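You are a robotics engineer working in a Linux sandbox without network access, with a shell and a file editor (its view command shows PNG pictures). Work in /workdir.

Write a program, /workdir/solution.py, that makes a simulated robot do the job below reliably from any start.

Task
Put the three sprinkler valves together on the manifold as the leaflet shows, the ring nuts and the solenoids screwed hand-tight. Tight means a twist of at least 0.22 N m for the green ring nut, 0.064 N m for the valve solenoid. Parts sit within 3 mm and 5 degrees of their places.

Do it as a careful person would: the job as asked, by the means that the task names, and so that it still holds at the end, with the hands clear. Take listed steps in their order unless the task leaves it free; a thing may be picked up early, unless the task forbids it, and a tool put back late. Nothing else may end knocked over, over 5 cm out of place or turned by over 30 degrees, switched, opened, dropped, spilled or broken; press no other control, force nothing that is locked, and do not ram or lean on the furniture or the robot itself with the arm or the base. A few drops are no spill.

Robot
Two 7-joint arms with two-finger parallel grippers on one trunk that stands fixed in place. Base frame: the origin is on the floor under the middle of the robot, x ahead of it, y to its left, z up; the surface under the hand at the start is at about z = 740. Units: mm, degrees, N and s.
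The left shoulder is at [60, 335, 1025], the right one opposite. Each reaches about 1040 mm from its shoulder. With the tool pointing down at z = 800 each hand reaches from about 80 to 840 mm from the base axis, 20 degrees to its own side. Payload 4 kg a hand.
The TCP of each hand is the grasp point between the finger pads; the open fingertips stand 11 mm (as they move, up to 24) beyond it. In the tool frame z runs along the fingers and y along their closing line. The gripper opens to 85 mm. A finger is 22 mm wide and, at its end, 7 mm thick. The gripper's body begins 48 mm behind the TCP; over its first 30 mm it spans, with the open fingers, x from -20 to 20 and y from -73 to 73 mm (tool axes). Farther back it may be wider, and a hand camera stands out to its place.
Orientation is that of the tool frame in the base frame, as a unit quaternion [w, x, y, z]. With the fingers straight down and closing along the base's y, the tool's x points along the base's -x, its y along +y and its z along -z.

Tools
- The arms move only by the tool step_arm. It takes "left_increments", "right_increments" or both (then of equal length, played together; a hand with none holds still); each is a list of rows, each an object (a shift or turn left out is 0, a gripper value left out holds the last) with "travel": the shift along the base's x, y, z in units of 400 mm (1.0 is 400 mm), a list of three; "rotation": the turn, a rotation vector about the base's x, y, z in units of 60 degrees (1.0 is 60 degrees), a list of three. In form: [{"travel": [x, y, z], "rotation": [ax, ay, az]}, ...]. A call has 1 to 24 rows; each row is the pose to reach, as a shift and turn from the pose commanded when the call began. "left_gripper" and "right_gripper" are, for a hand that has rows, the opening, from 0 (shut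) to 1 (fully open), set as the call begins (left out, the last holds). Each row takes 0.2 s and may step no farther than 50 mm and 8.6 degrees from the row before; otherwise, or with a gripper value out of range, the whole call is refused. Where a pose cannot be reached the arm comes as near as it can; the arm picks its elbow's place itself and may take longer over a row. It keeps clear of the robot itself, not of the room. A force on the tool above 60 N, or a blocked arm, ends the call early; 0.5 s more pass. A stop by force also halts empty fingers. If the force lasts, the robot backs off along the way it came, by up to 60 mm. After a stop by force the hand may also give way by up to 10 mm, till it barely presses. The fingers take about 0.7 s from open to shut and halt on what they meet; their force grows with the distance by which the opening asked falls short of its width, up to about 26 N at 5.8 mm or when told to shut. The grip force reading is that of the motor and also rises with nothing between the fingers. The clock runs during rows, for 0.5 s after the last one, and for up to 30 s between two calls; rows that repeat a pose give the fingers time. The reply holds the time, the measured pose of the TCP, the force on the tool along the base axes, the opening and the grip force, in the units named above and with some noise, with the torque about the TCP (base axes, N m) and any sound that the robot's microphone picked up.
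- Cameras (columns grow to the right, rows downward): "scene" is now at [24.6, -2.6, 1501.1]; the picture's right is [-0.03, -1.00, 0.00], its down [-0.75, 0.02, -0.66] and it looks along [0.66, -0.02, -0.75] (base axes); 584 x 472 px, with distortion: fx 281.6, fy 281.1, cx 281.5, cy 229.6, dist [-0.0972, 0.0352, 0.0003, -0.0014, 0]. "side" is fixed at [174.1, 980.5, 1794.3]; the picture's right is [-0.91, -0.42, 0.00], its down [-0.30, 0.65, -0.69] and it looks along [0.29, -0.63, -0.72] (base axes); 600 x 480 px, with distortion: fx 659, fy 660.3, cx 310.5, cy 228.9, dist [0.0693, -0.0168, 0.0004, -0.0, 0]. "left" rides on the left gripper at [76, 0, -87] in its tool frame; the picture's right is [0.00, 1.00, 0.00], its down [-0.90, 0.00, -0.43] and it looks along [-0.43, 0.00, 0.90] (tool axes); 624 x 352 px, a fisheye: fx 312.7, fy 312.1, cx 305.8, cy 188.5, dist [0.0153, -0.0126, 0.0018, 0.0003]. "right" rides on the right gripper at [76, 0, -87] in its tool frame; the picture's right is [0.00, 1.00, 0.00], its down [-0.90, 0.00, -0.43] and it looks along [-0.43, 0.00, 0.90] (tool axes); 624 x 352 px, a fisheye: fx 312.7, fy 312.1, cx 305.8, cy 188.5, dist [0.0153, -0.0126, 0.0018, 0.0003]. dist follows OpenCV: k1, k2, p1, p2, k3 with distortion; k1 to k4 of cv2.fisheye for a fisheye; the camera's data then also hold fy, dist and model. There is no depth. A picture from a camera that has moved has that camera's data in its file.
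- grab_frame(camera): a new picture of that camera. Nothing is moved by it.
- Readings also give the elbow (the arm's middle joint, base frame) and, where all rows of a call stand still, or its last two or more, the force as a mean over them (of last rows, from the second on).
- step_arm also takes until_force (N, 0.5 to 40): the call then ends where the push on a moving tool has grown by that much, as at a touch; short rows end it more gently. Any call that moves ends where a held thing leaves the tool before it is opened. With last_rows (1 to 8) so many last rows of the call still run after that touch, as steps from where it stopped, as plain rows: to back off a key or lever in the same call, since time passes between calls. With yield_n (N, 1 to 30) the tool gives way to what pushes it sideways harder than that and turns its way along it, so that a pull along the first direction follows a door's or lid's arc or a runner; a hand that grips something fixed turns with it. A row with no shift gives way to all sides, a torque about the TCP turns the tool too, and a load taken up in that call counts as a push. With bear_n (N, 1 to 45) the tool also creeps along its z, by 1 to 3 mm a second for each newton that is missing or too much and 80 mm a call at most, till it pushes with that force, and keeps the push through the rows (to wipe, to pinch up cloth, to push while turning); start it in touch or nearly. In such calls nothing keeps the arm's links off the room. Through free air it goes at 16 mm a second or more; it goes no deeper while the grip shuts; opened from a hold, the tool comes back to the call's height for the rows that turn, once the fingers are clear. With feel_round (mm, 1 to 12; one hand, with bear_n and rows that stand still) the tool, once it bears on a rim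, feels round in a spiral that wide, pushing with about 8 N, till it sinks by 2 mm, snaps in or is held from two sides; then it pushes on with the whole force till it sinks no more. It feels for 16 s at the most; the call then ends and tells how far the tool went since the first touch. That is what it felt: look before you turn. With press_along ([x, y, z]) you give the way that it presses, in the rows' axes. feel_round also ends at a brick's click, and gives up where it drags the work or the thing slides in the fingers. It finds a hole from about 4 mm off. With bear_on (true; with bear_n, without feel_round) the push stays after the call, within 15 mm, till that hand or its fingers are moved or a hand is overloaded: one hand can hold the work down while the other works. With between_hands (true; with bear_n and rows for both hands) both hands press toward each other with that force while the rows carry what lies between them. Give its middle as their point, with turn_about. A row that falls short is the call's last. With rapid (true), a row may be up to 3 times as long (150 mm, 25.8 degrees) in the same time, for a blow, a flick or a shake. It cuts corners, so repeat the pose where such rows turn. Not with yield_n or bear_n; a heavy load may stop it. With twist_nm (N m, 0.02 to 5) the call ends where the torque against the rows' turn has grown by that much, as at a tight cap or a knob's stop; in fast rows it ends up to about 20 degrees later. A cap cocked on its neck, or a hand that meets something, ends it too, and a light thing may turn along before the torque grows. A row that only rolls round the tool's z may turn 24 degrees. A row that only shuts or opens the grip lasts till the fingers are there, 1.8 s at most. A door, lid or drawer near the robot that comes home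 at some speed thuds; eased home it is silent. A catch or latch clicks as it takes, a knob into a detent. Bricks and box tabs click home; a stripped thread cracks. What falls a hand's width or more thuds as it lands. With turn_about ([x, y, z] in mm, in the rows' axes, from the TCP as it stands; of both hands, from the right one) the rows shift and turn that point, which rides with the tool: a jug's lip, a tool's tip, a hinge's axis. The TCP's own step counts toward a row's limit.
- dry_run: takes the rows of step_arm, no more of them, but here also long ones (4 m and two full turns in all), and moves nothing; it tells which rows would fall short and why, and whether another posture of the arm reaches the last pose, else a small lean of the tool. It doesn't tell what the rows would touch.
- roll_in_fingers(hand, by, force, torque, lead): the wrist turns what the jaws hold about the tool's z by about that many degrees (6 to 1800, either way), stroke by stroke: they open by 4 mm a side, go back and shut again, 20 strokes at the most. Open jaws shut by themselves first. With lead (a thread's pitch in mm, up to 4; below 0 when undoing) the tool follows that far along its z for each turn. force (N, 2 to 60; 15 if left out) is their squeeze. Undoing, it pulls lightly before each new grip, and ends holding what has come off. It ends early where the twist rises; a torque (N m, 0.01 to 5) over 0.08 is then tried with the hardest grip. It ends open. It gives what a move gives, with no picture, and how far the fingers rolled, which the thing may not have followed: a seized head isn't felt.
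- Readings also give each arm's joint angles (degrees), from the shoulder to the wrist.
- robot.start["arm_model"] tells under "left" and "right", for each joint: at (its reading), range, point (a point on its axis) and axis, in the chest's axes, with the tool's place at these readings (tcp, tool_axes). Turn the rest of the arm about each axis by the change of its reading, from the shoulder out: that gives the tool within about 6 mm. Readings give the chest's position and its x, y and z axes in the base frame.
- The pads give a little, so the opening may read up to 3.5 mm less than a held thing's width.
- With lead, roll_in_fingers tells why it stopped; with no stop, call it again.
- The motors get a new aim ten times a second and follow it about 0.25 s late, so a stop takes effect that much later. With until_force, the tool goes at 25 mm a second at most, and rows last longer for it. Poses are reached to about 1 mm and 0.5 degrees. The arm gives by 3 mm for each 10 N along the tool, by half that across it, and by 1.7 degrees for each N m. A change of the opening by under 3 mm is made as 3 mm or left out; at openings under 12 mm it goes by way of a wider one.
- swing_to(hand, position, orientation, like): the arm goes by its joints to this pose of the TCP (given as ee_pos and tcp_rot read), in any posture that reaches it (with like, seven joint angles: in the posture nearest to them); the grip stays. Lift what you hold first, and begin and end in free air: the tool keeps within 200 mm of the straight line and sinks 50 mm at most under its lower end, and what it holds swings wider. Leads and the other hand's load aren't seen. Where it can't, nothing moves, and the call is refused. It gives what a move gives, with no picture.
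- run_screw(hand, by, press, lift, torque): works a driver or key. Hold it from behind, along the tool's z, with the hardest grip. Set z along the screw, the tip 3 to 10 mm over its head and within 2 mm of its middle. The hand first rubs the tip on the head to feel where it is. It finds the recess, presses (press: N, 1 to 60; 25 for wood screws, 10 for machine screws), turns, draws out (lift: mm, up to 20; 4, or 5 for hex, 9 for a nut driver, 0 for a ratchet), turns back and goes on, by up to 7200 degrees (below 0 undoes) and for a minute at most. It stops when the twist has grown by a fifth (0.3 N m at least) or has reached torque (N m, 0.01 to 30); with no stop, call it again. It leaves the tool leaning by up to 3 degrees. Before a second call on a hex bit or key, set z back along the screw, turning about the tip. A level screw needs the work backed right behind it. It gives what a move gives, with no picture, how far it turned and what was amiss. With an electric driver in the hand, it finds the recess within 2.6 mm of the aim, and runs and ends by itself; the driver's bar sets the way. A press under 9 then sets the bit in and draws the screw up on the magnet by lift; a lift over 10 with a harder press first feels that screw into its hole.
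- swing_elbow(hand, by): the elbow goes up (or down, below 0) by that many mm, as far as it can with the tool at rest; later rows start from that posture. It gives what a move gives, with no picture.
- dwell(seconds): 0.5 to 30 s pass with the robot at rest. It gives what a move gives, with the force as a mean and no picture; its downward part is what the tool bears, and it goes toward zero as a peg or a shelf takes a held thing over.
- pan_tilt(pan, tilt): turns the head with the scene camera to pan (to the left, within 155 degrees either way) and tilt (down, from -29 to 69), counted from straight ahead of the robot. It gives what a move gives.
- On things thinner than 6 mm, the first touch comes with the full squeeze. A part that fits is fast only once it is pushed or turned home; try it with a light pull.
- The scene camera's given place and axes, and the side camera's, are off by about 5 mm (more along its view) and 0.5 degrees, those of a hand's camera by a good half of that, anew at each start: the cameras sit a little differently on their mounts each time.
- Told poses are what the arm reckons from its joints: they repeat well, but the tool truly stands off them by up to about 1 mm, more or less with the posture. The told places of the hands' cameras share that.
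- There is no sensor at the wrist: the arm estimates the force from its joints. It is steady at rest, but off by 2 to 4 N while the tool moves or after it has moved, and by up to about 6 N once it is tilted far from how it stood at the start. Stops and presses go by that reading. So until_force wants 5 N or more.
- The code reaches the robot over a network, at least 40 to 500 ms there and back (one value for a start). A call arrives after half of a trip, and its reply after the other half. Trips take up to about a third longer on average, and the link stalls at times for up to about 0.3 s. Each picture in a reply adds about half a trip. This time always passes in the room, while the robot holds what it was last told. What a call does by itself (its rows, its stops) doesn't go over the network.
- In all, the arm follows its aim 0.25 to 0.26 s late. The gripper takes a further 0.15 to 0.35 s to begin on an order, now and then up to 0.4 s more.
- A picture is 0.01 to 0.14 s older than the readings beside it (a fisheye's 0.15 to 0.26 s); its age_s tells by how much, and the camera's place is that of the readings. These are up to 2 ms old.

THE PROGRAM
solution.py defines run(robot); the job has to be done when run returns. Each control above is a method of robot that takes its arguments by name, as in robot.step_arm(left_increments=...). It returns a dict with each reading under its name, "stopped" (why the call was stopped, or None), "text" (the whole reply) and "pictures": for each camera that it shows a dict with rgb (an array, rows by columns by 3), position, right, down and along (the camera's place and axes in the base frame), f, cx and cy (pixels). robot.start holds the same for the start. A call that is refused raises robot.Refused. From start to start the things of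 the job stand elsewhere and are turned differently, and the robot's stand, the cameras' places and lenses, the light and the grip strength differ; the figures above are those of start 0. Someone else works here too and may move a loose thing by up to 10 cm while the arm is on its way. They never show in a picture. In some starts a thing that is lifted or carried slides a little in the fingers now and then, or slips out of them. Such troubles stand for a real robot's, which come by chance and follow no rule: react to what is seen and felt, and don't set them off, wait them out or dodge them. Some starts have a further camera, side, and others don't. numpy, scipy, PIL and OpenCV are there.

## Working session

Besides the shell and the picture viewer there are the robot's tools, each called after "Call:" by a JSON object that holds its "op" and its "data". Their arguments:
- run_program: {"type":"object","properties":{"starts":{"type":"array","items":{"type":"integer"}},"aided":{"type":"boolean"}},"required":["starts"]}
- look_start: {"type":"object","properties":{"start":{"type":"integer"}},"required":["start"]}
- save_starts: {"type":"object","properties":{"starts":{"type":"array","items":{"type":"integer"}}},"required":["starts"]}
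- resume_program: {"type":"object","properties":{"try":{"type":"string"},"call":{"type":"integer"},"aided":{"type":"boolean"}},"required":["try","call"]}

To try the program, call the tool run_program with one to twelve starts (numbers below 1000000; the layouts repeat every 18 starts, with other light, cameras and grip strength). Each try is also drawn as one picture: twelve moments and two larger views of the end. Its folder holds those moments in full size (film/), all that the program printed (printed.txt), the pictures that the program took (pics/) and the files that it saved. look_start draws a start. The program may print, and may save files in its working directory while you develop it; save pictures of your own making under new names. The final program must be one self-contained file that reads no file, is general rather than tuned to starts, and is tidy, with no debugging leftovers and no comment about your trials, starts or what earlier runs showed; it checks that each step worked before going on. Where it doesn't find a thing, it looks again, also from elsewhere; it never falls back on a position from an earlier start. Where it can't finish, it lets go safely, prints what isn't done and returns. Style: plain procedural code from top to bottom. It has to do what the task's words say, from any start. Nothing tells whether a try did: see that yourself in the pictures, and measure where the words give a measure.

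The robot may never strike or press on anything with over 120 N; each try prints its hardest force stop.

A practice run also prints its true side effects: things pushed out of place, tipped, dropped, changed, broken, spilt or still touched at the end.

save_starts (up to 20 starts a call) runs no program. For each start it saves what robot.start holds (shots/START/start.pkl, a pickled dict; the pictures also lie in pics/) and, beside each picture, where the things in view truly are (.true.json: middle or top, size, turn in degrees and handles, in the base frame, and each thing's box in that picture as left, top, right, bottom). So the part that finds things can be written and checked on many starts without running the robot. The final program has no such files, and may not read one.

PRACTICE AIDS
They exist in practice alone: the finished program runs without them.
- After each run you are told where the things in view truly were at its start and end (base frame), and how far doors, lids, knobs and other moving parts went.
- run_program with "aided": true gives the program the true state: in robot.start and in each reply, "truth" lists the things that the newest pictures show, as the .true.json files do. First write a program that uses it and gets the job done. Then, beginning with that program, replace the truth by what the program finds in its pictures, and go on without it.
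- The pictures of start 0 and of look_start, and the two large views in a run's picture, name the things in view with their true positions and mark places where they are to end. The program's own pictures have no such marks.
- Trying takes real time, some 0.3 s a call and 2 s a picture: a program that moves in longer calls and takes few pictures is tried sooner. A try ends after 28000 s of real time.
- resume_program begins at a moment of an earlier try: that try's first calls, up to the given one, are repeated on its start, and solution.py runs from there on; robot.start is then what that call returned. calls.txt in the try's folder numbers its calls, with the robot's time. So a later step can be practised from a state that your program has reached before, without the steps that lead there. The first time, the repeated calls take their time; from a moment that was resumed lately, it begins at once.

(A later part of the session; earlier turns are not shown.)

```bash
cd /workdir; ls; wc -l src/*; cat src/a_head.py src/b_vision.py
```

```text
dev
pics
runs
shots
solution.py
src
start0
   69 src/a_head.py
  265 src/b_vision.py
  112 src/c_edges.py
  311 src/d_arm.py
  172 src/e_look.py
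  328 src/f_job.py
   36 src/y_dbg.py
   24 src/z_run.py
 1317 total
"""Builds up the three sprinkler valves on their manifold, in the leaflet's order.

Lengths are in mm, angles in degrees, places in the robot's base frame. A pose of
a hand is [x, y, z, yaw, tilt]: the fingers point down, lean by 'tilt' toward the
heading 'yaw', and close across that heading. A step that fails raises
RuntimeError; the robot then looks again and has another go.
"""
from functools import lru_cache

import cv2
import numpy as np
from scipy.optimize import least_squares
from scipy.spatial.transform import Rotation

UP = np.array([0.0, 0.0, 1.0])
TABLE = 740.0

# How a colour looks beside the red table: (red, green, yellow, brightness).
COLOURS = {
    "table": (1.0, 0.0, 0.0, 0.0),
    "black": (0.1, 0.0, 0.0, -0.45),
    "metal": (0.2, 0.0, 0.0, 0.3),
    "grey": (0.0, 0.0, 0.0, 0.5),
    "white": (0.0, 0.0, 0.0, 0.8),
    "green": (0.0, 1.0, 0.1, -0.1),
    "yellow": (0.0, 0.0, 1.0, 0.6),
    "brass": (0.5, 0.0, 0.8, 0.1),
    "wood": (0.2, 0.0, 0.35, 0.6),
}

# A round thing is a stack of rings: (bottom, top, outer radius, inner radius, colour).
SHAPES = {
    "valve": ((0, 10, 22, 14, "green"), (10, 21.3, 22, 19.5, "green")),
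    "diaphragm": ((0, 8, 11, 0, "black"), (8, 11.5, 18.5, 0, "black"), (11.5, 26, 6, 0, "white")),
    "spring": ((0, 18, 8.5, 6.3, "metal"),),
    "bonnet": ((0, 5.5, 18, 0, "grey"), (5.5, 9.5, 22.5, 0, "grey"), (9.5, 22.5, 16.5, 0, "grey"),
               (22.5, 33, 12.5, 7.9, "grey")),
    "nut": ((0, 18, 29, 17.8, "green"),),
    "solenoid": ((0, 8, 6.5, 0, "brass"), (8, 19, 14, 0, "black"), (19, 25.3, 13.4, 0, "black"),
                 (25.3, 36.3, 13.5, 0, "yellow"), (36.3, 42, 13.4, 0, "black"), (42, 47, 6, 0, "black")),
}
STACK = ("diaphragm", "spring", "bonnet", "nut", "solenoid")
VALVE_NAMES = ("FRONT", "BACK", "BEDS")

# The height of each thing's foot in a finished valve, and how far above that a threaded one starts.
SEAT = {"valve": TABLE + 44.7, "diaphragm": TABLE + 47, "spring": TABLE + 59, "bonnet": TABLE + 60,
        "nut": TABLE + 56, "solenoid": TABLE + 85}
THREAD = {"nut": {"depth": 7.0, "pitch": 3.0, "run": 0.25, "finish": 0.5, "enough": 0.32},
          "solenoid": {"depth": 4.0, "pitch": 2.0, "run": 0.15, "finish": 0.22, "enough": 0.15}}

# How a standing part is held: its width, the fingertips' height over its foot, and the openings to take and leave it.
GRIP = {"diaphragm": (12.1, 16.5, 32, 18), "spring": (17.1, 8.5, 36, 26), "bonnet": (32.9, 12.5, 54, 47),
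        "nut": (58.4, 4.5, 78, 74), "solenoid": (27.6, 16.0, 48, 44)}

# The manifold from its middle valve, with the pipe toward +y; the holder from its middle.
VALVE_PITCH = 95.0
BOARD = ((-150, -66), (150, 94), TABLE + 13)
PIPE = ((-150, 46), (150, 87), TABLE + 52)
HOLDER_SIZE, HOLDER_TOP = (180.0, 50.0), TABLE + 18
HOLES, HOLE_WIDTH = (-60.0, 0.0, 60.0), 17.0

SHOULDER = {"left": np.array([60.0, 335.0, 1025.0]), "right": np.array([60.0, -335.0, 1025.0])}
UPPER_ARM, FOREARM, WRIST = 421.0, 314.0, 309.5
REACH = (258.0, 720.0)
PARK = {"left": (300.0, 480.0, 1040.0), "right": (290.0, -340.0, 1040.0)}
MAP_CORNER, MAP_CELL, MAP_SIZE = np.array([0.0, -800.0]), 4.0, (320, 460)

# The robot, its last readings, and all that it has found out.
world = {}


# ---------------------------------------------------------------- geometry

def unit(v):
    return v / (np.linalg.norm(v, axis=-1, keepdims=True) + 1e-12)


def heading(angle):
    return np.array([np.cos(np.radians(angle)), np.sin(np.radians(angle)), 0.0])


def bearing(v):
    return np.degrees(np.arctan2(v[1], v[0]))


def wrapped(angle):
    return (angle + 180) % 360 - 180


def angle_between(a, b):
    return np.degrees(np.arccos(np.clip(a @ b, -1, 1)))


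def apart(a, b):
    """Distance between two places, seen from above."""
    return np.hypot(a[0] - b[0], a[1] - b[1])


def at_height(place, z):
    return np.array([place[0], place[1], z], float)


def turned(yaw):
    return np.column_stack([heading(yaw), heading(yaw + 90), UP])


def frame_along(axis, toward):
    """Columns x, y, z with z along the axis and x as near to 'toward' as it can be."""
    side = unit(np.cross(axis, toward + np.array([1e-6, 2e-6, 3e-6])))
    return np.column_stack([np.cross(side, axis), side, axis])


def grid(half, step):
    """Level shifts that fill a square."""
    x, y = np.meshgrid(*[np.arange(-half, half + step / 2, step)] * 2, indexing="ij")
    return np.column_stack([x.ravel(), y.ravel(), np.zeros(x.size)])


def length(kind):
    return SHAPES[kind][-1][1]


def radius(kind):
    return max(ring[2] for ring in SHAPES[kind])


def resting_height(kind, axis):
    """How high a part's middle is over the surface that it lies on."""
    sag = np.hypot(axis[0], axis[1])
    return max(outer * sag - (z - length(kind) / 2) * axis[2]
               for bottom, top, outer, _, _ in SHAPES[kind] for z in (bottom, top))


def ring_at(kind, points):
    """The ring that each point (from the thing's middle, z along it) lies in, or -1."""
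    r, z = np.hypot(points[..., 0], points[..., 1]), points[..., 2] + length(kind) / 2
    index = np.full(r.shape, -1)
    for i, (bottom, top, outer, inner, _) in enumerate(SHAPES[kind]):
        index[(z >= bottom) & (z <= top) & (r < outer - 0.05) & (r >= inner + 0.05 * (inner > 0))] = i
    return index


def hull_points(kind, middle, axis):
    """Points on the rims of a part's rings."""
    rims = [outer * heading(angle) + (z - length(kind) / 2) * UP
            for bottom, top, outer, _, _ in SHAPES[kind] for z in (bottom, top) for angle in range(0, 360, 20)]
    return middle + np.array(rims) @ frame_along(axis, heading(45)).T


# ---------------------------------------------------------------- pictures

def project(view, points):
    q = (points - view["position"]) @ view["axes"].T
    r = np.hypot(q[..., 0], q[..., 1]) + 1e-9
    angle = np.arctan2(r, q[..., 2])
    scale = angle * np.polyval([*view["dist"][3::-1], 1.0], np.minimum(angle, 1.3) ** 2) / r
    return q[..., :2] * scale[..., None] * view["focal"] + view["centre"]


def on_plane(view, pixels, z):
    """Where the rays through these pixels reach the height z."""
    bent = (np.asarray(pixels, float) - view["centre"]) / view["focal"]
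    r = np.linalg.norm(bent, axis=-1, keepdims=True) + 1e-9
    angle = r
    for _ in range(4):
        angle = r / np.polyval([*view["dist"][3::-1], 1.0], angle ** 2)
    ray = np.concatenate([bent / r * np.sin(angle), np.cos(angle)], -1) @ view["axes"]
    return view["position"] + ray * (z - view["position"][2]) / np.minimum(ray[..., 2:], -0.05)


def sample(image, pixels):
    """The image at a list, or a table, of pixels; zero outside it."""
    table = (pixels if pixels.ndim == 3 else pixels[None]).astype(np.float32)
    values = cv2.remap(image, table[..., 0], table[..., 1], cv2.INTER_LINEAR)
    return values if pixels.ndim == 3 else values[0]


def in_sight(view, pixels):
    return sample(view["open"], pixels) > 0.99


def hide(view, mask, points):
    """Clears a mask over the picture where a convex thing shows."""
    ahead = points[unit(points - view["position"]) @ view["axes"][2] > 0.1]
    if len(ahead):
        outline = cv2.convexHull(np.round(project(view, ahead)).astype(np.int32))
        cv2.fillConvexPoly(view[mask], outline, 0)
        cv2.polylines(view[mask], [outline], True, 0, 5)


def table_colour(rgb):
    image = cv2.GaussianBlur(rgb.astype(np.float32), (0, 0), 1.5) + 4
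    red, green, blue = np.moveaxis(image, -1, 0)
    return np.median(image[(red > 1.35 * green) & (green < 1.35 * blue) & (red > 40)], axis=0) - 4


def full_gain(colour):
    return np.sum((np.array(COLOURS[colour]) - COLOURS["table"]) ** 2)


def read_colours(view, table):
    """Adds to a view where it shows bare table, and how much better than that each colour explains a pixel."""
    view["smooth"] = cv2.GaussianBlur(view["rgb"].astype(np.float32), (0, 0), 0.7)
    r, g, b = np.moveaxis(np.log(view["smooth"] * np.float32([150, 84, 78] / table) + 5), -1, 0)
    red = np.clip((r - g - 0.13) / 0.25, 0, 1)
    green = np.clip((g - r - 0.08) / 0.22, 0, 1)
    yellow = np.clip((g - b - 0.12) / 0.55, 0, 1) * (1 - green)
    bare = red * (1 - yellow)
    lighting = (cv2.blur(g * bare, (41, 41)) + 0.02 * np.log(89)) / (cv2.blur(bare, (41, 41)) + 0.02)
    look = np.dstack([red, green, yellow, np.clip(g - lighting, -0.8, 0.8)]).astype(np.float32)
    misfit = {name: ((look - np.float32(colour)) ** 2).sum(-1) for name, colour in COLOURS.items()}
    view["gain"] = {name: misfit["table"] - misfit[name] for name in COLOURS}
    view["bare"] = bare.astype(np.float32)


# ---------------------------------------------------------------- finding things by their colours

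@lru_cache(maxsize=None)
def appearance(kind, aspect):
    """A part as seen from 'aspect' degrees off its axis: points by colour, the area of each, and a halo round it."""
    step = radius(kind) / 9
    reach = np.hypot(radius(kind), length(kind) / 2) + 7
    across, depth = np.arange(-reach, reach, step), np.arange(reach, -reach, -0.7)
    eye = np.array([np.sin(np.radians(aspect)), 0.0, np.cos(np.radians(aspect))])
    plane = across[:, None, None] * np.cross(heading(90), eye) + across[None, :, None] * heading(90)
    rings = ring_at(kind, plane[:, :, None] + depth[:, None] * eye)
    first = (rings >= 0).argmax(-1)
    ring = np.take_along_axis(rings, first[..., None], -1)[..., 0]
    surface = plane + depth[first][..., None] * eye
    gap = cv2.distanceTransform((ring < 0).astype(np.uint8), cv2.DIST_L2, 3) * step
    patches = [(SHAPES[kind][i][4], surface[ring == i]) for i in np.unique(ring[ring >= 0])]
    return patches, step * step, plane[(gap > 3.5) & (gap < 7)]


def match_part(view, kind, middle, axis, shifts):
    """Slides a part about by the shifts, and gives it at the place where it explains the picture best."""
    eye = unit(view["position"] - middle)
    patches, area, halo = appearance(kind, int(round(angle_between(eye, axis) / 6)) * 6)
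    frame = frame_along(axis, eye)
    slides = project(view, middle + shifts) - project(view, middle)
    gain = 0
    for colour, points in patches:
        pixels = project(view, middle + points @ frame.T) + slides[:, None]
        gain = gain + (sample(view["gain"][colour], pixels) * sample(view["ground"], pixels)).sum(1)
    place = middle + shifts[gain.argmax()]
    inside = project(view, place + np.vstack([points for _, points in patches]) @ frame.T)
    return {"kind": kind, "at": place, "axis": axis, "range": np.linalg.norm(view["position"] - place),
            "gain": gain.max() * area, "shown": sample(view["ground"], inside).mean(), "bare": sample(view["bare"], inside).mean(),
            "likeness": gain.max() / sum(full_gain(colour) * len(points) for colour, points in patches),
            "halo": project(view, place + halo @ frame.T)}


def blobs(view):
    """Pixels in the middle of the small things on the table, with each thing's radius."""
    height = view["position"][2] - TABLE
    _, label, stats, _ = cv2.connectedComponentsWithStats(((view["bare"] > 0.5) | (view["ground"] == 0)).astype(np.uint8))
    holes = stats[:, cv2.CC_STAT_AREA] < (45 * view["focal"][0] / height) ** 2
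    depth = cv2.distanceTransform(((label == 0) | holes[label]).astype(np.uint8), cv2.DIST_L2, 5)
    depth = cv2.GaussianBlur(depth, (0, 0), 1.0)
    size = 2 * int(12 * view["focal"][0] / height) + 1
    v, u = np.nonzero((depth > 1.5) & (depth == cv2.dilate(depth, np.ones((size, size), np.uint8))))
    pixels = np.column_stack([u, v]).astype(float)
    ranges = np.linalg.norm(on_plane(view, pixels, TABLE) - view["position"], axis=1)
    radii = depth[v, u] * ranges / view["focal"][0]
    keep = (radii > 4) & (radii < 36) & (ranges < min(700, 2 * height))
    return zip(pixels[keep], radii[keep])


def postures(kind):
    """The directions that a loose part's axis can take."""
    return [heading(angle) for angle in range(0, 360, 15)] if kind == "solenoid" else [UP]


def find_parts(view):
    """The loose parts that a picture shows with bare table, or other parts, all round them."""
    found = []
    for pixel, size in blobs(view):
        guesses = [match_part(view, kind, on_plane(view, pixel, TABLE + resting_height(kind, axis)), axis, grid(9, 3))
                   for kind in STACK if 0.4 < size / radius(kind) < 1.7 for axis in postures(kind)]
        if guesses:
            best = max(guesses, key=lambda guess: guess["gain"])
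            found.append(match_part(view, best["kind"], best["at"], best["axis"], grid(3, 0.75)))
    parts, view["halo"] = [], view["ground"].copy()
    for part in sorted(found, key=lambda part: -part["gain"]):
        if part["likeness"] > 0.25 and part["shown"] > 0.7 and all(apart(part["at"], known["at"]) > 25 for known in parts):
            parts.append(part)
            if part["likeness"] > 0.4:
                hide(view, "halo", hull_points(part["kind"], part["at"], part["axis"]))
    for part in parts:
        weight = sample(view["halo"], part["halo"])
        part["halo"] = np.sum(weight * (sample(view["bare"], part["halo"]) > 0.4)) / max(weight.sum(), 0.5 * len(weight))
    return [part for part in parts if part["halo"] > 0.85]


def pattern(name):
    """Patches of colour that the manifold or the holder shows from above: (colour, height, points)."""
    if name == "manifold":
        rings = [k * VALVE_PITCH * heading(0) + 22 * heading(angle) for k in (-1, 0, 1) for angle in range(0, 360, 30)]
        return [("green", TABLE + 58, np.array(rings)[:, :2]),
                ("white", TABLE + 45, np.array([(x, y) for x in range(-130, 131, 20) for y in (57, 75)])),
                ("wood", BOARD[2], np.array([(x, y) for x in (-135, -48, 48, 135) for y in (-55, -40, -25)]))]
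    top = [(x, y) for x in range(-84, 85, 12) for y in (-19, 19)] + [(x, 0) for x in (-84, -30, 30, 84)]
    around = [(x, y) for x in range(-84, 85, 24) for y in (-34, 34)] + [(x, y) for x in (-99, 99) for y in range(-18, 19, 6)]
    return [("wood", HOLDER_TOP, np.array(top)), ("table", TABLE + 9, np.array(around))]


def from_above(views, colour, places):
    """How much the views agree, from 0 to 1, that these places have that colour."""
    total, weight = 0.0, 1e-6
    for view in views:
        pixels = project(view, places)
        value = view["bare"] if colour == "table" else np.clip(view["gain"][colour] / full_gain(colour), 0, 1)
        trust = in_sight(view, pixels) * unit(view["position"] - places)[..., 2] ** 6
        total, weight = total + trust * sample(value.astype(np.float32), pixels), weight + trust
    return (total / weight).astype(np.float32)


def find_fixture(views, name, centre, half, cell, yaws):
    """Searches a square for the manifold or the holder; gives its place, its yaw and how well it fits."""
    shifts = grid(half, cell)
    places = (at_height(centre, 0) + shifts).reshape(2 * [int(np.sqrt(len(shifts)))] + [3])
    layers = [(from_above(views, colour, places + z * UP), points) for colour, z, points in pattern(name)]
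    best, pad = {"fit": -1.0}, int(175 / cell)
    for yaw in yaws:
        score = 1.0
        for layer, points in layers:
            kernel = np.zeros((2 * pad + 1, 2 * pad + 1), np.float32)
            np.add.at(kernel, tuple(np.round(points @ turned(yaw)[:2, :2].T / cell).astype(int).T + pad), 1 / len(points))
            score = score * cv2.filter2D(layer, -1, kernel, borderType=cv2.BORDER_CONSTANT)
        score = cv2.GaussianBlur(score, (0, 0), 1.0)
        fit = max(score.max(), 0.0) ** (1 / len(layers))
        if fit > best["fit"]:
            best = {"at": places.reshape(-1, 3)[score.argmax()], "yaw": yaw, "fit": fit}
    return best
```

```bash
cd /workdir; cat src/c_edges.py src/d_arm.py
```

```text
# ---------------------------------------------------------------- fine measuring by edges

def rectangle(x, half_x, half_y, count):
    """Points and tangents along the sides of a level rectangle."""
    along = np.linspace(-0.85, 0.85, count)[:, None]
    ex, ey = heading(0), heading(90)
    return ([(x * ex + along * half_x * ex + side * half_y * ey, ex) for side in (-1, 1)]
            + [(x * ex + along * half_y * ey + side * half_x * ex, ey) for side in (-1, 1)])


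def edges(kind, eye):
    """The edges that show from 'eye', as points and tangents in the thing's own frame."""
    if kind == "holder":
        lines = rectangle(0, HOLDER_SIZE[0] / 2, HOLDER_SIZE[1] / 2, 30)
        for x in HOLES:
            lines += rectangle(x, HOLE_WIDTH / 2, HOLE_WIDTH / 2, 6)
    else:
        circles, lines = set(), []
        for bottom, top, outer, inner, _ in SHAPES[kind]:
            circles |= {(outer, bottom), (outer, top)} | ({(inner, top)} if inner else set())
            graze = np.degrees(np.arccos(min(1.0, outer / (np.hypot(eye[0], eye[1]) + 1e-9))))
            heights = (np.arange(bottom + 1, top - 0.9, 1.5) - length(kind) / 2)[:, None] * UP
            lines += [(outer * heading(bearing(eye) + side * graze) + heights, UP) for side in (-1, 1)]
        outward = np.array([heading(angle) for angle in np.arange(0, 360, 7.5)])
        lines += [(r * outward + (z - length(kind) / 2) * UP, np.cross(UP, outward)) for r, z in sorted(circles)]
    points = np.vstack([line for line, _ in lines])
    tangents = np.vstack([np.broadcast_to(tangent, line.shape) for line, tangent in lines])
    if kind == "holder":
        return points, tangents
    shown = (ring_at(kind, points[:, None] + unit(eye - points)[:, None] * np.arange(0.7, 60, 0.7)[:, None]) < 0).all(1)
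    return points[shown], tangents[shown]


def edges_in_view(view, kind, middle, frame):
    """A thing's edges that a picture shows: points in the thing's frame, their pixels and their normals."""
    points, tangents = edges(kind, (view["position"] - middle) @ frame)
    pixels = project(view, middle + points @ frame.T)
    along = unit(project(view, middle + (points + 0.1 * tangents) @ frame.T) - pixels)
    shown = in_sight(view, pixels)
    return points[shown], pixels[shown], along[shown, ::-1] * [1, -1]


def strongest_edges(view, pixels, normals, span):
    """The strongest edge along each normal within 'span' pixels, and whether there is one."""
    steps = np.arange(-span - 0.75, span + 0.76, 0.25)
    line = pixels[:, None] + steps[:, None] * normals[:, None]
    values = sum(sample(view["smooth"], line + k * normals[:, None, ::-1] * [1, -1]) for k in (-1, 0, 1)) / 3
    slope = np.linalg.norm(values[:, 6:] - values[:, :-6], axis=2)
    peak, rows = np.clip(slope.argmax(1), 1, slope.shape[1] - 2), np.arange(len(pixels))
    before, top, after = slope[rows, peak - 1], slope[rows, peak], slope[rows, peak + 1]
    offset = steps[peak + 3] + 0.25 * np.clip(0.5 * (before - after) / (before - 2 * top + after - 1e-9), -1, 1)
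    return pixels + offset[:, None] * normals, (top >= before) & (top >= after) & (top > 5)


def best_shift(view, kind, middle, frame, shifts):
    """The shift that lays a thing's edges best on the picture's, and how strong these are."""
    _, pixels, normals = edges_in_view(view, kind, middle, frame)
    if len(pixels) < 15:
        return np.zeros(3), 0.0
    moved = pixels + (project(view, middle + shifts) - project(view, middle))[:, None]
    ahead, behind = (np.log(sample(view["smooth"], moved + side * normals) + 20) for side in (1, -1))
    strength = np.minimum(np.linalg.norm(ahead - behind, axis=2), 0.35).mean(1)
    return shifts[strength.argmax()], strength.max()


def fit_edges(kind, views, place, start, spans):
    """Adjusts the values 'start' till the edges fit; place(values, view) gives the view, the thing's middle and its frame.

    Gives the values and the share of the edges that were found where they belong.
    """
    values = np.array(start, float)
    for span in spans:
        pairs, expected = [], 0
        for view in views:
            seen, middle, frame = place(values, view)
            points, pixels, normals = edges_in_view(seen, kind, middle, frame)
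            if len(points):
                pixels, found = strongest_edges(seen, pixels, normals, span)
                pairs.append((view, points[found], pixels[found], normals[found]))
                expected += len(points)
        if sum(len(pair[1]) for pair in pairs) < 15:
            return values, 0.0

        def misses(trial):
            out = [0.03 * (trial - start)]
            for view, points, pixels, normals in pairs:
                seen, middle, frame = place(trial, view)
                out.append(((project(seen, middle + points @ frame.T) - pixels) * normals).sum(1))
            return np.concatenate(out)

        result = least_squares(misses, values, loss="cauchy", f_scale=span / 4, max_nfev=15)
        values = result.x
    return values, np.sum(abs(result.fun[len(values):]) < 0.9) / expected


def measure(view, kind, middle, axis, within):
    """Measures a round thing at a known height; gives its middle, its axis and the share of its edges found."""
    def place(values, seen):
        return seen, middle + [*values[:2], 0], turned(values[2]) @ frame

    frame = frame_along(axis, heading(45))
    shift, _ = best_shift(view, kind, middle, frame, grid(within, 0.5))
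    values, share = fit_edges(kind, [view], place, [*shift[:2], 0], (2, 2, 1.5) if axis[2] > 0.99 else (4, 3, 2, 1.5))
    return middle + [*values[:2], 0], turned(values[2]) @ axis, share


def remounted(view, error):
    """The view from a camera that sits off its told place by error[:3] and is turned by error[3:], in its own axes."""
    return {**view, "position": view["position"] + error[:3] @ view["axes"],
            "axes": Rotation.from_rotvec(error[3:6], degrees=True).as_matrix() @ view["axes"]}


# ---------------------------------------------------------------- the hands and the room they need

def command(name, **arguments):
    world["reply"] = getattr(world["robot"], name)(**arguments)
    return world["reply"]


def reading(hand, name):
    return np.array(world["reply"][f"{hand}_{name}"], float)


def opening(hand):
    return float(world["reply"][f"{hand}_grip_width"])


def other(hand):
    return "right" if hand == "left" else "left"


def tool(hand):
    """The measured place and frame of a hand."""
    return reading(hand, "ee_pos"), Rotation.from_quat(np.roll(reading(hand, "tcp_rot"), -1)).as_matrix()


def tool_frame(yaw, tilt):
    sin, cos = np.sin(np.radians(tilt)), np.cos(np.radians(tilt))
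    return np.column_stack([-cos * heading(yaw) - sin * UP, heading(yaw + 90), sin * heading(yaw) - cos * UP])


def pose_of(hand):
    position, frame = tool(hand)
    yaw = bearing(frame[:, 1]) - 90
    return np.array([*position, yaw, np.degrees(np.arctan2(frame[:, 2] @ heading(yaw), -frame[2, 2]))])


def shifted(pose, shift):
    return pose + [*shift, 0, 0]


def facing(hand, place, roll):
    """The yaw at which the wrist has this roll over a place; its roll runs from 5 to 355."""
    return bearing(at_height(place, 0) - SHOULDER[hand]) + roll


def finger_tip(width):
    return np.interp(width, (0, 29, 45, 59, 74, 85), (24.3, 23.7, 22.0, 19.1, 15.0, 10.9))


@lru_cache(maxsize=None)
def hand_blocks(width):
    """The hand as blocks of points in the tool frame; the first six are the fingers."""
    tip, half = finger_tip(width), width / 2
    boxes = [((-11, half, tip - 38), (11, half + 7.5, tip), 6),
             ((-14, half + 2, tip - 50), (14, half + 20, tip - 28), 7),
             ((-20, half + 4, -80), (20, 47 + 0.31 * width, tip - 45), 10),
             ((-42, 0, -140), (42, 45, -75), 15), ((60, 0, -120), (102, 17, -78), 12),
             ((-60, 0, -175), (80, 48, -135), 16), ((-50, 0, -340), (50, 50, -175), 25)]
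    blocks = []
    for low, high, step in boxes:
        ticks = [np.linspace(a, b, int(np.ceil((b - a) / step)) + 1) for a, b in zip(low, high)]
        points = np.stack(np.meshgrid(*ticks), -1).reshape(-1, 3)
        blocks += [points, points * [1, -1, 1]]
    return blocks


def hand_points(width, held=None):
    """Points all over a hand and what it holds, in the tool frame."""
    load = [hull_points(held["kind"], held["at"], held["axis"])] if held else []
    return np.vstack(hand_blocks(int(round(width))) + load)


def posture(hand, pose):
    """An arm with its elbow up: its reach, the twist, bend and roll of its wrist, and the elbow's height."""
    frame = tool_frame(*pose[3:])
    line = pose[:3] - WRIST * frame[:, 2] - SHOULDER[hand]
    reach, side = np.linalg.norm(line), unit(np.cross(UP, line))
    along = (UPPER_ARM ** 2 - FOREARM ** 2 + reach ** 2) / (2 * reach)
    elbow = unit(line) * along + np.cross(unit(line), side) * np.sqrt(max(UPPER_ARM ** 2 - along ** 2, 0))
    forearm = unit(line - elbow)
    hinge = unit(np.cross(forearm, frame[:, 2]))
    roll = np.degrees(np.arctan2(np.cross(frame[:, 1], hinge) @ frame[:, 2], hinge @ frame[:, 1])) % 360
    return reach, angle_between(side, hinge), angle_between(forearm, frame[:, 2]), roll, SHOULDER[hand][2] + elbow[2]


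def can_reach(hand, pose):
    """Whether an arm reaches a pose with some room left in its joints."""
    reach, twist, bend, roll, _ = posture(hand, pose)
    return REACH[0] + 4 < reach < REACH[1] - 4 and twist < 135 and 18 < bend < 106 and 30 < roll < 330


# ---------------------------------------------------------------- a map of heights

def cell_of(points):
    cells = np.round((np.asarray(points)[..., :2] - MAP_CORNER) / MAP_CELL).astype(int)
    return tuple(np.moveaxis(np.clip(cells, 0, np.array(MAP_SIZE) - 1), -1, 0))


@lru_cache(maxsize=None)
def map_places():
    x, y = np.meshgrid(*[np.arange(size) * MAP_CELL for size in MAP_SIZE], indexing="ij")
    return np.dstack([x + MAP_CORNER[0], y + MAP_CORNER[1], np.full(MAP_SIZE, TABLE)])


def footprint(points):
    """The map's cells under a convex thing."""
    mask = np.zeros(MAP_SIZE, np.uint8)
    cv2.fillConvexPoly(mask, cv2.convexHull(np.column_stack(cell_of(points)[::-1]).astype(np.int32)), 1)
    return mask > 0


def grown(layer, margin):
    size = 2 * int(round(margin / MAP_CELL)) + 1
    return cv2.dilate(layer.astype(np.float32), cv2.getStructuringElement(cv2.MORPH_ELLIPSE, (size, size)))


def on_fixture(name, x, y, z):
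    """A point given in the frame of the manifold or the holder."""
    return at_height(world[name]["at"] + turned(world[name]["yaw"]) @ [x, y, 0], z)


def valve_place(valve, z):
    return on_fixture("manifold", (valve - 1) * VALVE_PITCH, 0, z)


def block(name, low, high, top):
    return np.array([on_fixture(name, x, y, z) for x in np.linspace(low[0], high[0], 5) for y in (low[1], high[1])
                     for z in (TABLE, top)])


def fixtures():
    """The manifold, with what is built on it, and the holder: as convex sets of points."""
    half = np.array(HOLDER_SIZE) / 2
    solids = [block("manifold", *BOARD), block("manifold", *PIPE), block("holder", -half, half, HOLDER_TOP)]
    for valve, count in enumerate(world["built"]):
        x = (valve - 1) * VALVE_PITCH
        solids.append(block("manifold", (x - 16, -55), (x + 16, 50), TABLE + 48))
        solids.append(np.array([valve_place(valve, TABLE + z) + 26 * heading(angle) for angle in range(0, 360, 20) for z in (0, 66)]))
        solids += [hull_points(kind, valve_place(valve, SEAT[kind] + length(kind) / 2), UP) for kind in STACK[:count]]
    return solids


def room_heights():
    """The heights of what is neither a part nor a fixture: the walls, the leaflet and odds and ends."""
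    seen = cv2.morphologyEx(world["bare"].astype(np.uint8), cv2.MORPH_OPEN, np.ones((3, 3), np.uint8))
    _, label, stats, _ = cv2.connectedComponentsWithStats(seen, connectivity=4)
    seen = label == 1 + stats[1:, cv2.CC_STAT_AREA].argmax()
    rows, columns = (np.nonzero(count > 0.2 * count.max())[0] for count in (seen.sum(1), seen.sum(0)))
    top = np.zeros(MAP_SIZE, bool)
    top[rows[0]:rows[-1] + 1, columns[0]:columns[-1] + 1] = True
    unknown = cv2.morphologyEx((top & ~seen).astype(np.uint8), cv2.MORPH_OPEN, np.ones((4, 4), np.uint8))
    heights = np.where(unknown, TABLE + 55, TABLE).astype(np.float32)
    count, label, stats, _ = cv2.connectedComponentsWithStats(unknown)
    for patch in (label == i for i in range(1, count) if stats[i, cv2.CC_STAT_AREA] * MAP_CELL ** 2 > 25000):
        front = -grown(-np.where(patch.any(0), patch.argmax(0), MAP_SIZE[0])[None], 40)
        behind = (np.arange(MAP_SIZE[0])[:, None] - front) * MAP_CELL
        heights[patch] = TABLE + np.minimum(275, 15 + 2.2 * behind[patch])
    heights[rows[-1] + 4:] = heights[:, :max(columns[0] - 15, 0)] = 2000
    return heights, top


def height_map(hand, without=None, idle=True):
    """The top of everything that a hand must keep clear of; with 'idle', of the other hand too."""
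    if "room" not in world:
        return np.full(MAP_SIZE, TABLE + 275, np.float32)
    heights = world["room"].copy()
    loose = [hull_points(part["kind"], part["at"], part["axis"]) for part in world["parts"] if part is not without]
    column = np.array([tool(other(hand))[0] + 90 * heading(angle) + 500 * UP for angle in range(0, 360, 30)])
    for points in fixtures() + loose + [column] * idle:
        heights = np.maximum(heights, footprint(points) * np.float32(points[:, 2].max()))
    return heights


def headroom(heights, points, pose):
    """How far a hand at this pose could still sink."""
    placed = pose[:3] + points @ tool_frame(*pose[3:]).T
    return np.min(placed[:, 2] - heights[cell_of(placed)])


# ---------------------------------------------------------------- moving

def between(start, end, step):
    """Poses along a straight line, the start left out."""
    change = end - start
    count = int(max(1, np.ceil(np.linalg.norm(change[:3]) / step), np.ceil(np.linalg.norm(change[3:]) / 7.5)))
    return [start + change * k / count for k in range(1, count + 1)]


def rows_for(hand, poses):
    position, frame = tool(hand)
    turns = [Rotation.from_matrix(tool_frame(*pose[3:]) @ frame.T).as_rotvec(degrees=True) for pose in poses]
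    return [{"travel": ((pose[:3] - position) / 400).tolist(), "rotation": (turn / 60).tolist()}
            for pose, turn in zip(poses, turns)]


def still_rows(count):
    return [{"travel": [0, 0, 0], "rotation": [0, 0, 0]}] * count


def step(hand, rows, **options):
    """One call of step_arm; notes when a held part has gone."""
    reply = command("step_arm", **{f"{hand}_increments": rows}, **options)
    held = world["held"]
    log("step", hand, len(rows), options, pose_of(hand), "w", opening(hand), "F", reading(hand, "wrist_force"), reply["stopped"] or "", notes())  #dbg
    if held and held["hand"] == hand and opening(hand) < held["width"] - 4:
        world["held"] = None
        raise RuntimeError(f"the {held['kind']} slipped out of the fingers")
    return reply


def set_grip(hand, width):
    step(hand, still_rows(4), **{f"{hand}_gripper": min(width / 85, 1.0)})


def slide(hand, goal, pace=12.0):
    """Goes straight to a pose nearby and settles there."""
    start = pose_of(hand)
    path = between(start, np.array([*goal[:3], start[3] + wrapped(goal[3] - start[3]), goal[4]]), pace)
    for first in range(0, len(path), 22):
        poses = path[first:first + 22]
        step(hand, rows_for(hand, poses + 2 * poses[-1:]))


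def feel(hand, goal, way):
    """Goes gently along 'way' to a pose, till it touches something; gives how far short of the pose it ended."""
    for _ in range(2):
        short = (goal[:3] - tool(hand)[0]) @ way
        path = [shifted(goal, -short * way)] + between(shifted(goal, -short * way), goal, max(2.0, short / 20))
        stopped = step(hand, rows_for(hand, path + 2 * path[-1:]), until_force=7)["stopped"]
        short = (goal[:3] - tool(hand)[0]) @ way
        if not stopped or short < 5:
            break
    return short


def raise_elbow(hand):
    if reading(hand, "elbow")[2] < posture(hand, pose_of(hand))[4] - (45 if hand == "left" else 20):
        log("elbow", hand, reading(hand, "elbow"), posture(hand, pose_of(hand))[4])  #dbg
        command("swing_elbow", hand=hand, by=300)


def pulled_in(hand, pose):
    """The pose, moved toward or away from the shoulder till the arm spans it."""
    line = pose[:3] - WRIST * tool_frame(*pose[3:])[:, 2] - SHOULDER[hand]
    limits = [np.sqrt(max(reach ** 2 - line[2] ** 2, 150 ** 2)) for reach in (REACH[0] + 1, REACH[1] - 1)]
    out = np.hypot(line[0], line[1])
    return shifted(pose, (np.clip(out, *limits) - out) * unit(at_height(line, 0)))


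def sweep(hand, start, end, level):
    """Poses on one level, in an arc about the shoulder."""
    ends = [np.array([apart(pose, SHOULDER[hand]), facing(hand, pose, 0), *pose[3:]]) for pose in (start, end)]
    change = ends[1] - ends[0]
    span = np.hypot(change[0], np.radians(change[1]) * max(ends[0][0], ends[1][0]))
    count = int(max(1, np.ceil(span / 20), np.ceil(np.linalg.norm(change[2:]) / 7.5)))
    arc = [ends[0] + change * k / count for k in range(count + 1)]
    return [pulled_in(hand, np.array([*at_height(SHOULDER[hand] + out * heading(way), level), yaw, tilt]))
            for out, way, yaw, tilt in arc]


def joints_allow(hand, path):
    """Whether the wrist can follow a path that begins where the hand is."""
    reach, twist, bend, roll, _ = np.array([posture(hand, pose) for pose in path]).T
    actual = 180 + reading(hand, "joint angles")[6] * (-1 if hand == "left" else 1)
    roll = np.degrees(np.unwrap(np.radians(roll)))
    roll += 360 * np.round((actual - roll[0]) / 360)
    return (np.all((roll > min(15, roll[0] - 5)) & (roll < max(345, roll[0] + 5))) and np.all(twist < max(150, twist[0] + 5))
            and np.all((bend > min(10, bend[0] - 2)) & (bend < max(113, bend[0] + 2))))


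def plan_route(hand, goal, width):
    """Up, across at the lowest level that is clear, and down; None where there is no such way."""
    start, held = pose_of(hand), world["held"]
    heights = grown(height_map(hand), 16)
    points = hand_points(max(width, opening(hand)), held if held and held["hand"] == hand else None)
    turn = wrapped(goal[3] - start[3])
    for level in np.arange(max(start[2], goal[2]), 1130, 15):
        for whole in (0, -360 * np.sign(turn)):
            end = np.array([*goal[:3], start[3] + turn + whole, goal[4]])
            across = sweep(hand, start, end, level)
            if joints_allow(hand, [start] + across + [end]) and all(headroom(heights, points, pose) > 12 for pose in across):
                path = between(start, across[0], 25) + across[:1]
                for pose in across[1:]:
                    path += between(path[-1], pose, 40)
                return path + across[-1:] + between(across[-1], end, 25)
    return None


def travel(hand, goal, width=None):
    """Takes a hand to a pose, clear of everything; it opens to 'width' as it sets off."""
    raise_elbow(hand)
    path = plan_route(hand, goal, width or 0)
    if path is None:
        raise RuntimeError(f"no clear way for the {hand} hand")
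    options = {f"{hand}_gripper": min(width / 85, 1.0)} if width else {}
    while path:
        poses, path = path[:22], path[22:]
        rows = rows_for(hand, poses + ([] if path else 2 * poses[-1:]))
        if "fall short" in world["robot"].dry_run(**{f"{hand}_increments": rows})["text"]:
            log("DRY", world["robot"].dry_run(**{f"{hand}_increments": rows})["text"], reading(hand, "joint angles"), poses[-1], posture(hand, poses[-1]))  #dbg
            raise RuntimeError(f"the {hand} arm cannot follow its way")
        reply = step(hand, rows, **options)
        if np.linalg.norm(tool(hand)[0] - poses[-1][:3]) > 8:
            raise RuntimeError(f"the {hand} hand did not arrive: {reply['stopped']}")
        raise_elbow(hand)


def park(hand):
    if apart(tool(hand)[0], PARK[hand]) > 10:
        travel(hand, np.array([*PARK[hand], facing(hand, PARK[hand], 180), 0]), 85)
```

```bash
cd /workdir; cat src/e_look.py
```

```text
# ---------------------------------------------------------------- looking

def look(hand):
    """A picture from a hand's camera, with its colours read and the fingers masked."""
    reply = world["robot"].grab_frame(camera=hand)
    world["truth"] = reply.get("truth")  #dbg
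    picture = reply["pictures"][hand]
    view = {"rgb": np.asarray(picture["rgb"]), "position": np.array(picture["position"], float),
            "axes": np.array([picture["right"], picture["down"], picture["along"]], float), "dist": list(picture["dist"]),
            "focal": np.array([picture["f"], picture["fy"]]), "centre": np.array([picture["cx"], picture["cy"]])}
    view = remounted(view, world["mount"].get(hand, np.zeros(6)))
    view["open"] = np.pad(np.ones(np.array(view["rgb"].shape[:2]) - 6, np.float32), 3)
    position, frame = tool(hand)
    for points in hand_blocks(round(opening(hand)))[:6]:
        hide(view, "open", position + points @ frame.T)
    if hand not in world["table colour"]:
        world["table colour"][hand] = table_colour(view["rgb"])
    read_colours(view, world["table colour"][hand])
    keep_view(hand, view)  #dbg
    return view


def mark_ground(view):
    """Masks the pixels in which the table top shows unless something lies on it."""
    rows, columns = np.indices(view["open"].shape)
    cells = cell_of(on_plane(view, np.dstack([columns, rows]), TABLE))
    view["ground"] = view["open"] * (grown(~world["top"], 6) == 0)[cells]
    for points in fixtures():
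        hide(view, "ground", points)


def note_parts(view):
    """Brings the list of loose parts up to date with a picture; gives those that it shows."""
    def gone(part):
        there = match_part(view, part["kind"], part["at"], part["axis"], grid(0, 1))
        return there["shown"] > 0.9 and there["bare"] > 0.85 and there["range"] < 1.2 * max(part["range"], 400)

    mark_ground(view)
    found = [part for part in find_parts(view) if world["room"][cell_of(part["at"])] < TABLE + 60]
    world["parts"] = [part for part in world["parts"] if not gone(part)]
    for part in found:
        near = [known for known in world["parts"] if apart(known["at"], part["at"]) < 26]
        if all(part["range"] < max(1.1 * known["range"], 260) for known in near):
            world["parts"] = [known for known in world["parts"] if apart(known["at"], part["at"]) >= 26] + [part]
    return found


def note_table(views, covered):
    """Adds the bare table in these views, and what lies under the things in 'covered', to the map of the room."""
    for view in views:
        pixels = project(view, map_places())
        steep = unit(view["position"] - map_places())[..., 2] > 0.45
        world["bare"] |= steep & in_sight(view, pixels) & (sample(view["bare"], pixels) > 0.75)
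    for points in covered:
        world["bare"] |= grown(footprint(points), 14) > 0
    world["room"], world["top"] = room_heights()


def survey(round_number):
    """Looks over the whole table with both hands, from other angles in each round."""
    views, skew = [], (0, 35, -35)[round_number % 3]
    stations = {"right": ((620, -170, -22), (380, -220, 0)),
                "left": ((400, 130, 0), (600, 130, -22), (620, 440, -22), (400, 470, 0))}
    for hand, places in stations.items():
        for x, y, tilt in places:
            travel(hand, np.array([x, y, 1060, facing(hand, (x, y), 180 + skew), tilt]), 85)
            views.append(look(hand))
        if hand == "right":
            park(hand)
    for name, turn in (("manifold", 360), ("holder", 180)):
        rough = find_fixture(views, name, (550, 100), 480, 6, range(0, turn, 5))
        best = find_fixture(views, name, rough["at"], 200, 2, rough["yaw"] + np.arange(-5, 5.1))
        log("fixture", name, rough, best)  #dbg
        if best["fit"] > 0.5:
            world[name] = best
        elif name not in world:
            raise RuntimeError(f"the {name} was not found")
    note_table(views, fixtures())
    for view in views:
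        note_parts(view)
    note_table([], [hull_points(part["kind"], part["at"], part["axis"]) for part in world["parts"]])
    log_parts()  #dbg


def overlook(hand, place, height, roll):
    """A pose from which a hand's camera has a place in the upper middle of its picture."""
    yaw = facing(hand, place, roll)
    poses = [np.array([*(place + tool_frame(yaw, tilt) @ [0.27 * (height + 87) - 76, 0, -height]), yaw, tilt])
             for tilt in (0, -10, 10, -20, 20, -30)]
    return next((pose for pose in poses if can_reach(hand, pose)), pulled_in(hand, poses[0]))


def look_around(hand, place):
    """Looks from high up for parts that have moved away from a place."""
    travel(hand, overlook(hand, at_height(place, TABLE), 270, 180), 85)
    note_parts(look(hand))
    log_parts()  #dbg


def measure_holder(views, error=None):
    """Measures the holder by its edges; given a first guess of it, also how the camera sits on its mount."""
    def place(values, view):
        seen = view if error is None else remounted(view, values[3:])
        return seen, at_height(values, HOLDER_TOP), turned(values[2])

    start = [*world["holder"]["at"][:2], world["holder"]["yaw"], *([] if error is None else error)]
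    values, share = fit_edges("holder", views, place, start, (12, 9, 6, 4, 3, 2, 2))
    log("holder", values, share)  #dbg
    if share < 0.45:
        raise RuntimeError("the holder is not where it was seen")
    world["holder"] = {"at": at_height(values, 0), "yaw": values[2]}
    return values[3:]


def calibrate(hand):
    """Finds how a hand's camera really sits, from pictures of the holder at several rolls of the wrist."""
    views, middle = [], on_fixture("holder", 0, 0, HOLDER_TOP)
    for roll, height in ((180, 220), (120, 120), (50, 170), (235, 130), (305, 170)):
        travel(hand, overlook(hand, middle, height, roll), 85)
        views.append(look(hand))
    world["holder"] = find_fixture(views, "holder", middle, 230, 2, world["holder"]["yaw"] + np.arange(-30, 30.1, 1.5))
    world["mount"][hand] = measure_holder(views, np.zeros(6))


def guide(valve):
    """What a valve shows to centre its next part on."""
    return ("valve", "diaphragm", "valve", "bonnet", "bonnet", "solenoid")[world["built"][valve]]


def measure_on_valve(view, valve, kind, within):
    """Measures something seated in a valve; gives its middle, or None if it isn't there."""
    middle, _, share = measure(view, kind, valve_place(valve, SEAT[kind] + length(kind) / 2), UP, within)
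    log("on valve", valve, kind, middle, middle - valve_place(valve, middle[2]), "share", share)  #dbg
    return middle if share > 0.3 else None


def locate_manifold(hand):
    """Measures where the manifold stands, from one picture of all of it."""
    roll = (world["manifold"]["yaw"] + 90 - facing(hand, valve_place(1, 0), 0) - 90) % 180 + 90
    travel(hand, overlook(hand, on_fixture("manifold", 0, 10, TABLE + 50), 210, roll))
    view = look(hand)
    rough = find_fixture([view], "manifold", world["manifold"]["at"], 280, 2, world["manifold"]["yaw"] + np.arange(-30, 30.1, 1.5))
    log("manifold", rough)  #dbg
    if rough["fit"] < 0.5:
        raise RuntimeError("the manifold is not where it was seen")
    world["manifold"] = rough
    found = {valve: measure_on_valve(view, valve, guide(valve), 8) for valve in range(3)}
    found = {valve: at_height(middle, 0) for valve, middle in found.items() if middle is not None}
    if len(found) > 1:
        first, last = min(found), max(found)
        row = (found[last] - found[first]) / (last - first)
        if abs(np.linalg.norm(row) - VALVE_PITCH) < 2.5:
            world["manifold"] = {"at": found[first] + (1 - first) * row, "yaw": bearing(row)}


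def measure_held(view):
    """Measures how the held part lies in the fingers, and hides it in the view."""
    def place(values, seen):
        pitch = Rotation.from_euler("y", values[2], degrees=True).as_matrix()
        return seen, position + frame @ (held["at"] + [values[0], 0, values[1]]), frame @ pitch @ frame_along(held["axis"], heading(90))

    held = world["held"]
    position, frame = tool(held["hand"])
    shift, strength = best_shift(view, held["kind"], *place(np.zeros(3), view)[1:], np.arange(-8, 10, 0.4)[:, None] * frame[:, 2])
    values, share = fit_edges(held["kind"], [view], place, [0, shift @ frame[:, 2], 0], (3, 2, 2, 1.5))
    log("held", held["kind"], "shift", shift @ frame[:, 2], strength, values, "share", share, truth_held())  #dbg
    _, middle, part_frame = place(values, view)
    if share > 0.3 and (np.hypot(values[0], values[1]) > 1.5 or abs(values[2]) > 4):
        held.update({"at": (middle - position) @ frame, "axis": part_frame[:, 2] @ frame})
    hide(view, "open", hull_points(held["kind"], middle, part_frame[:, 2]))
```

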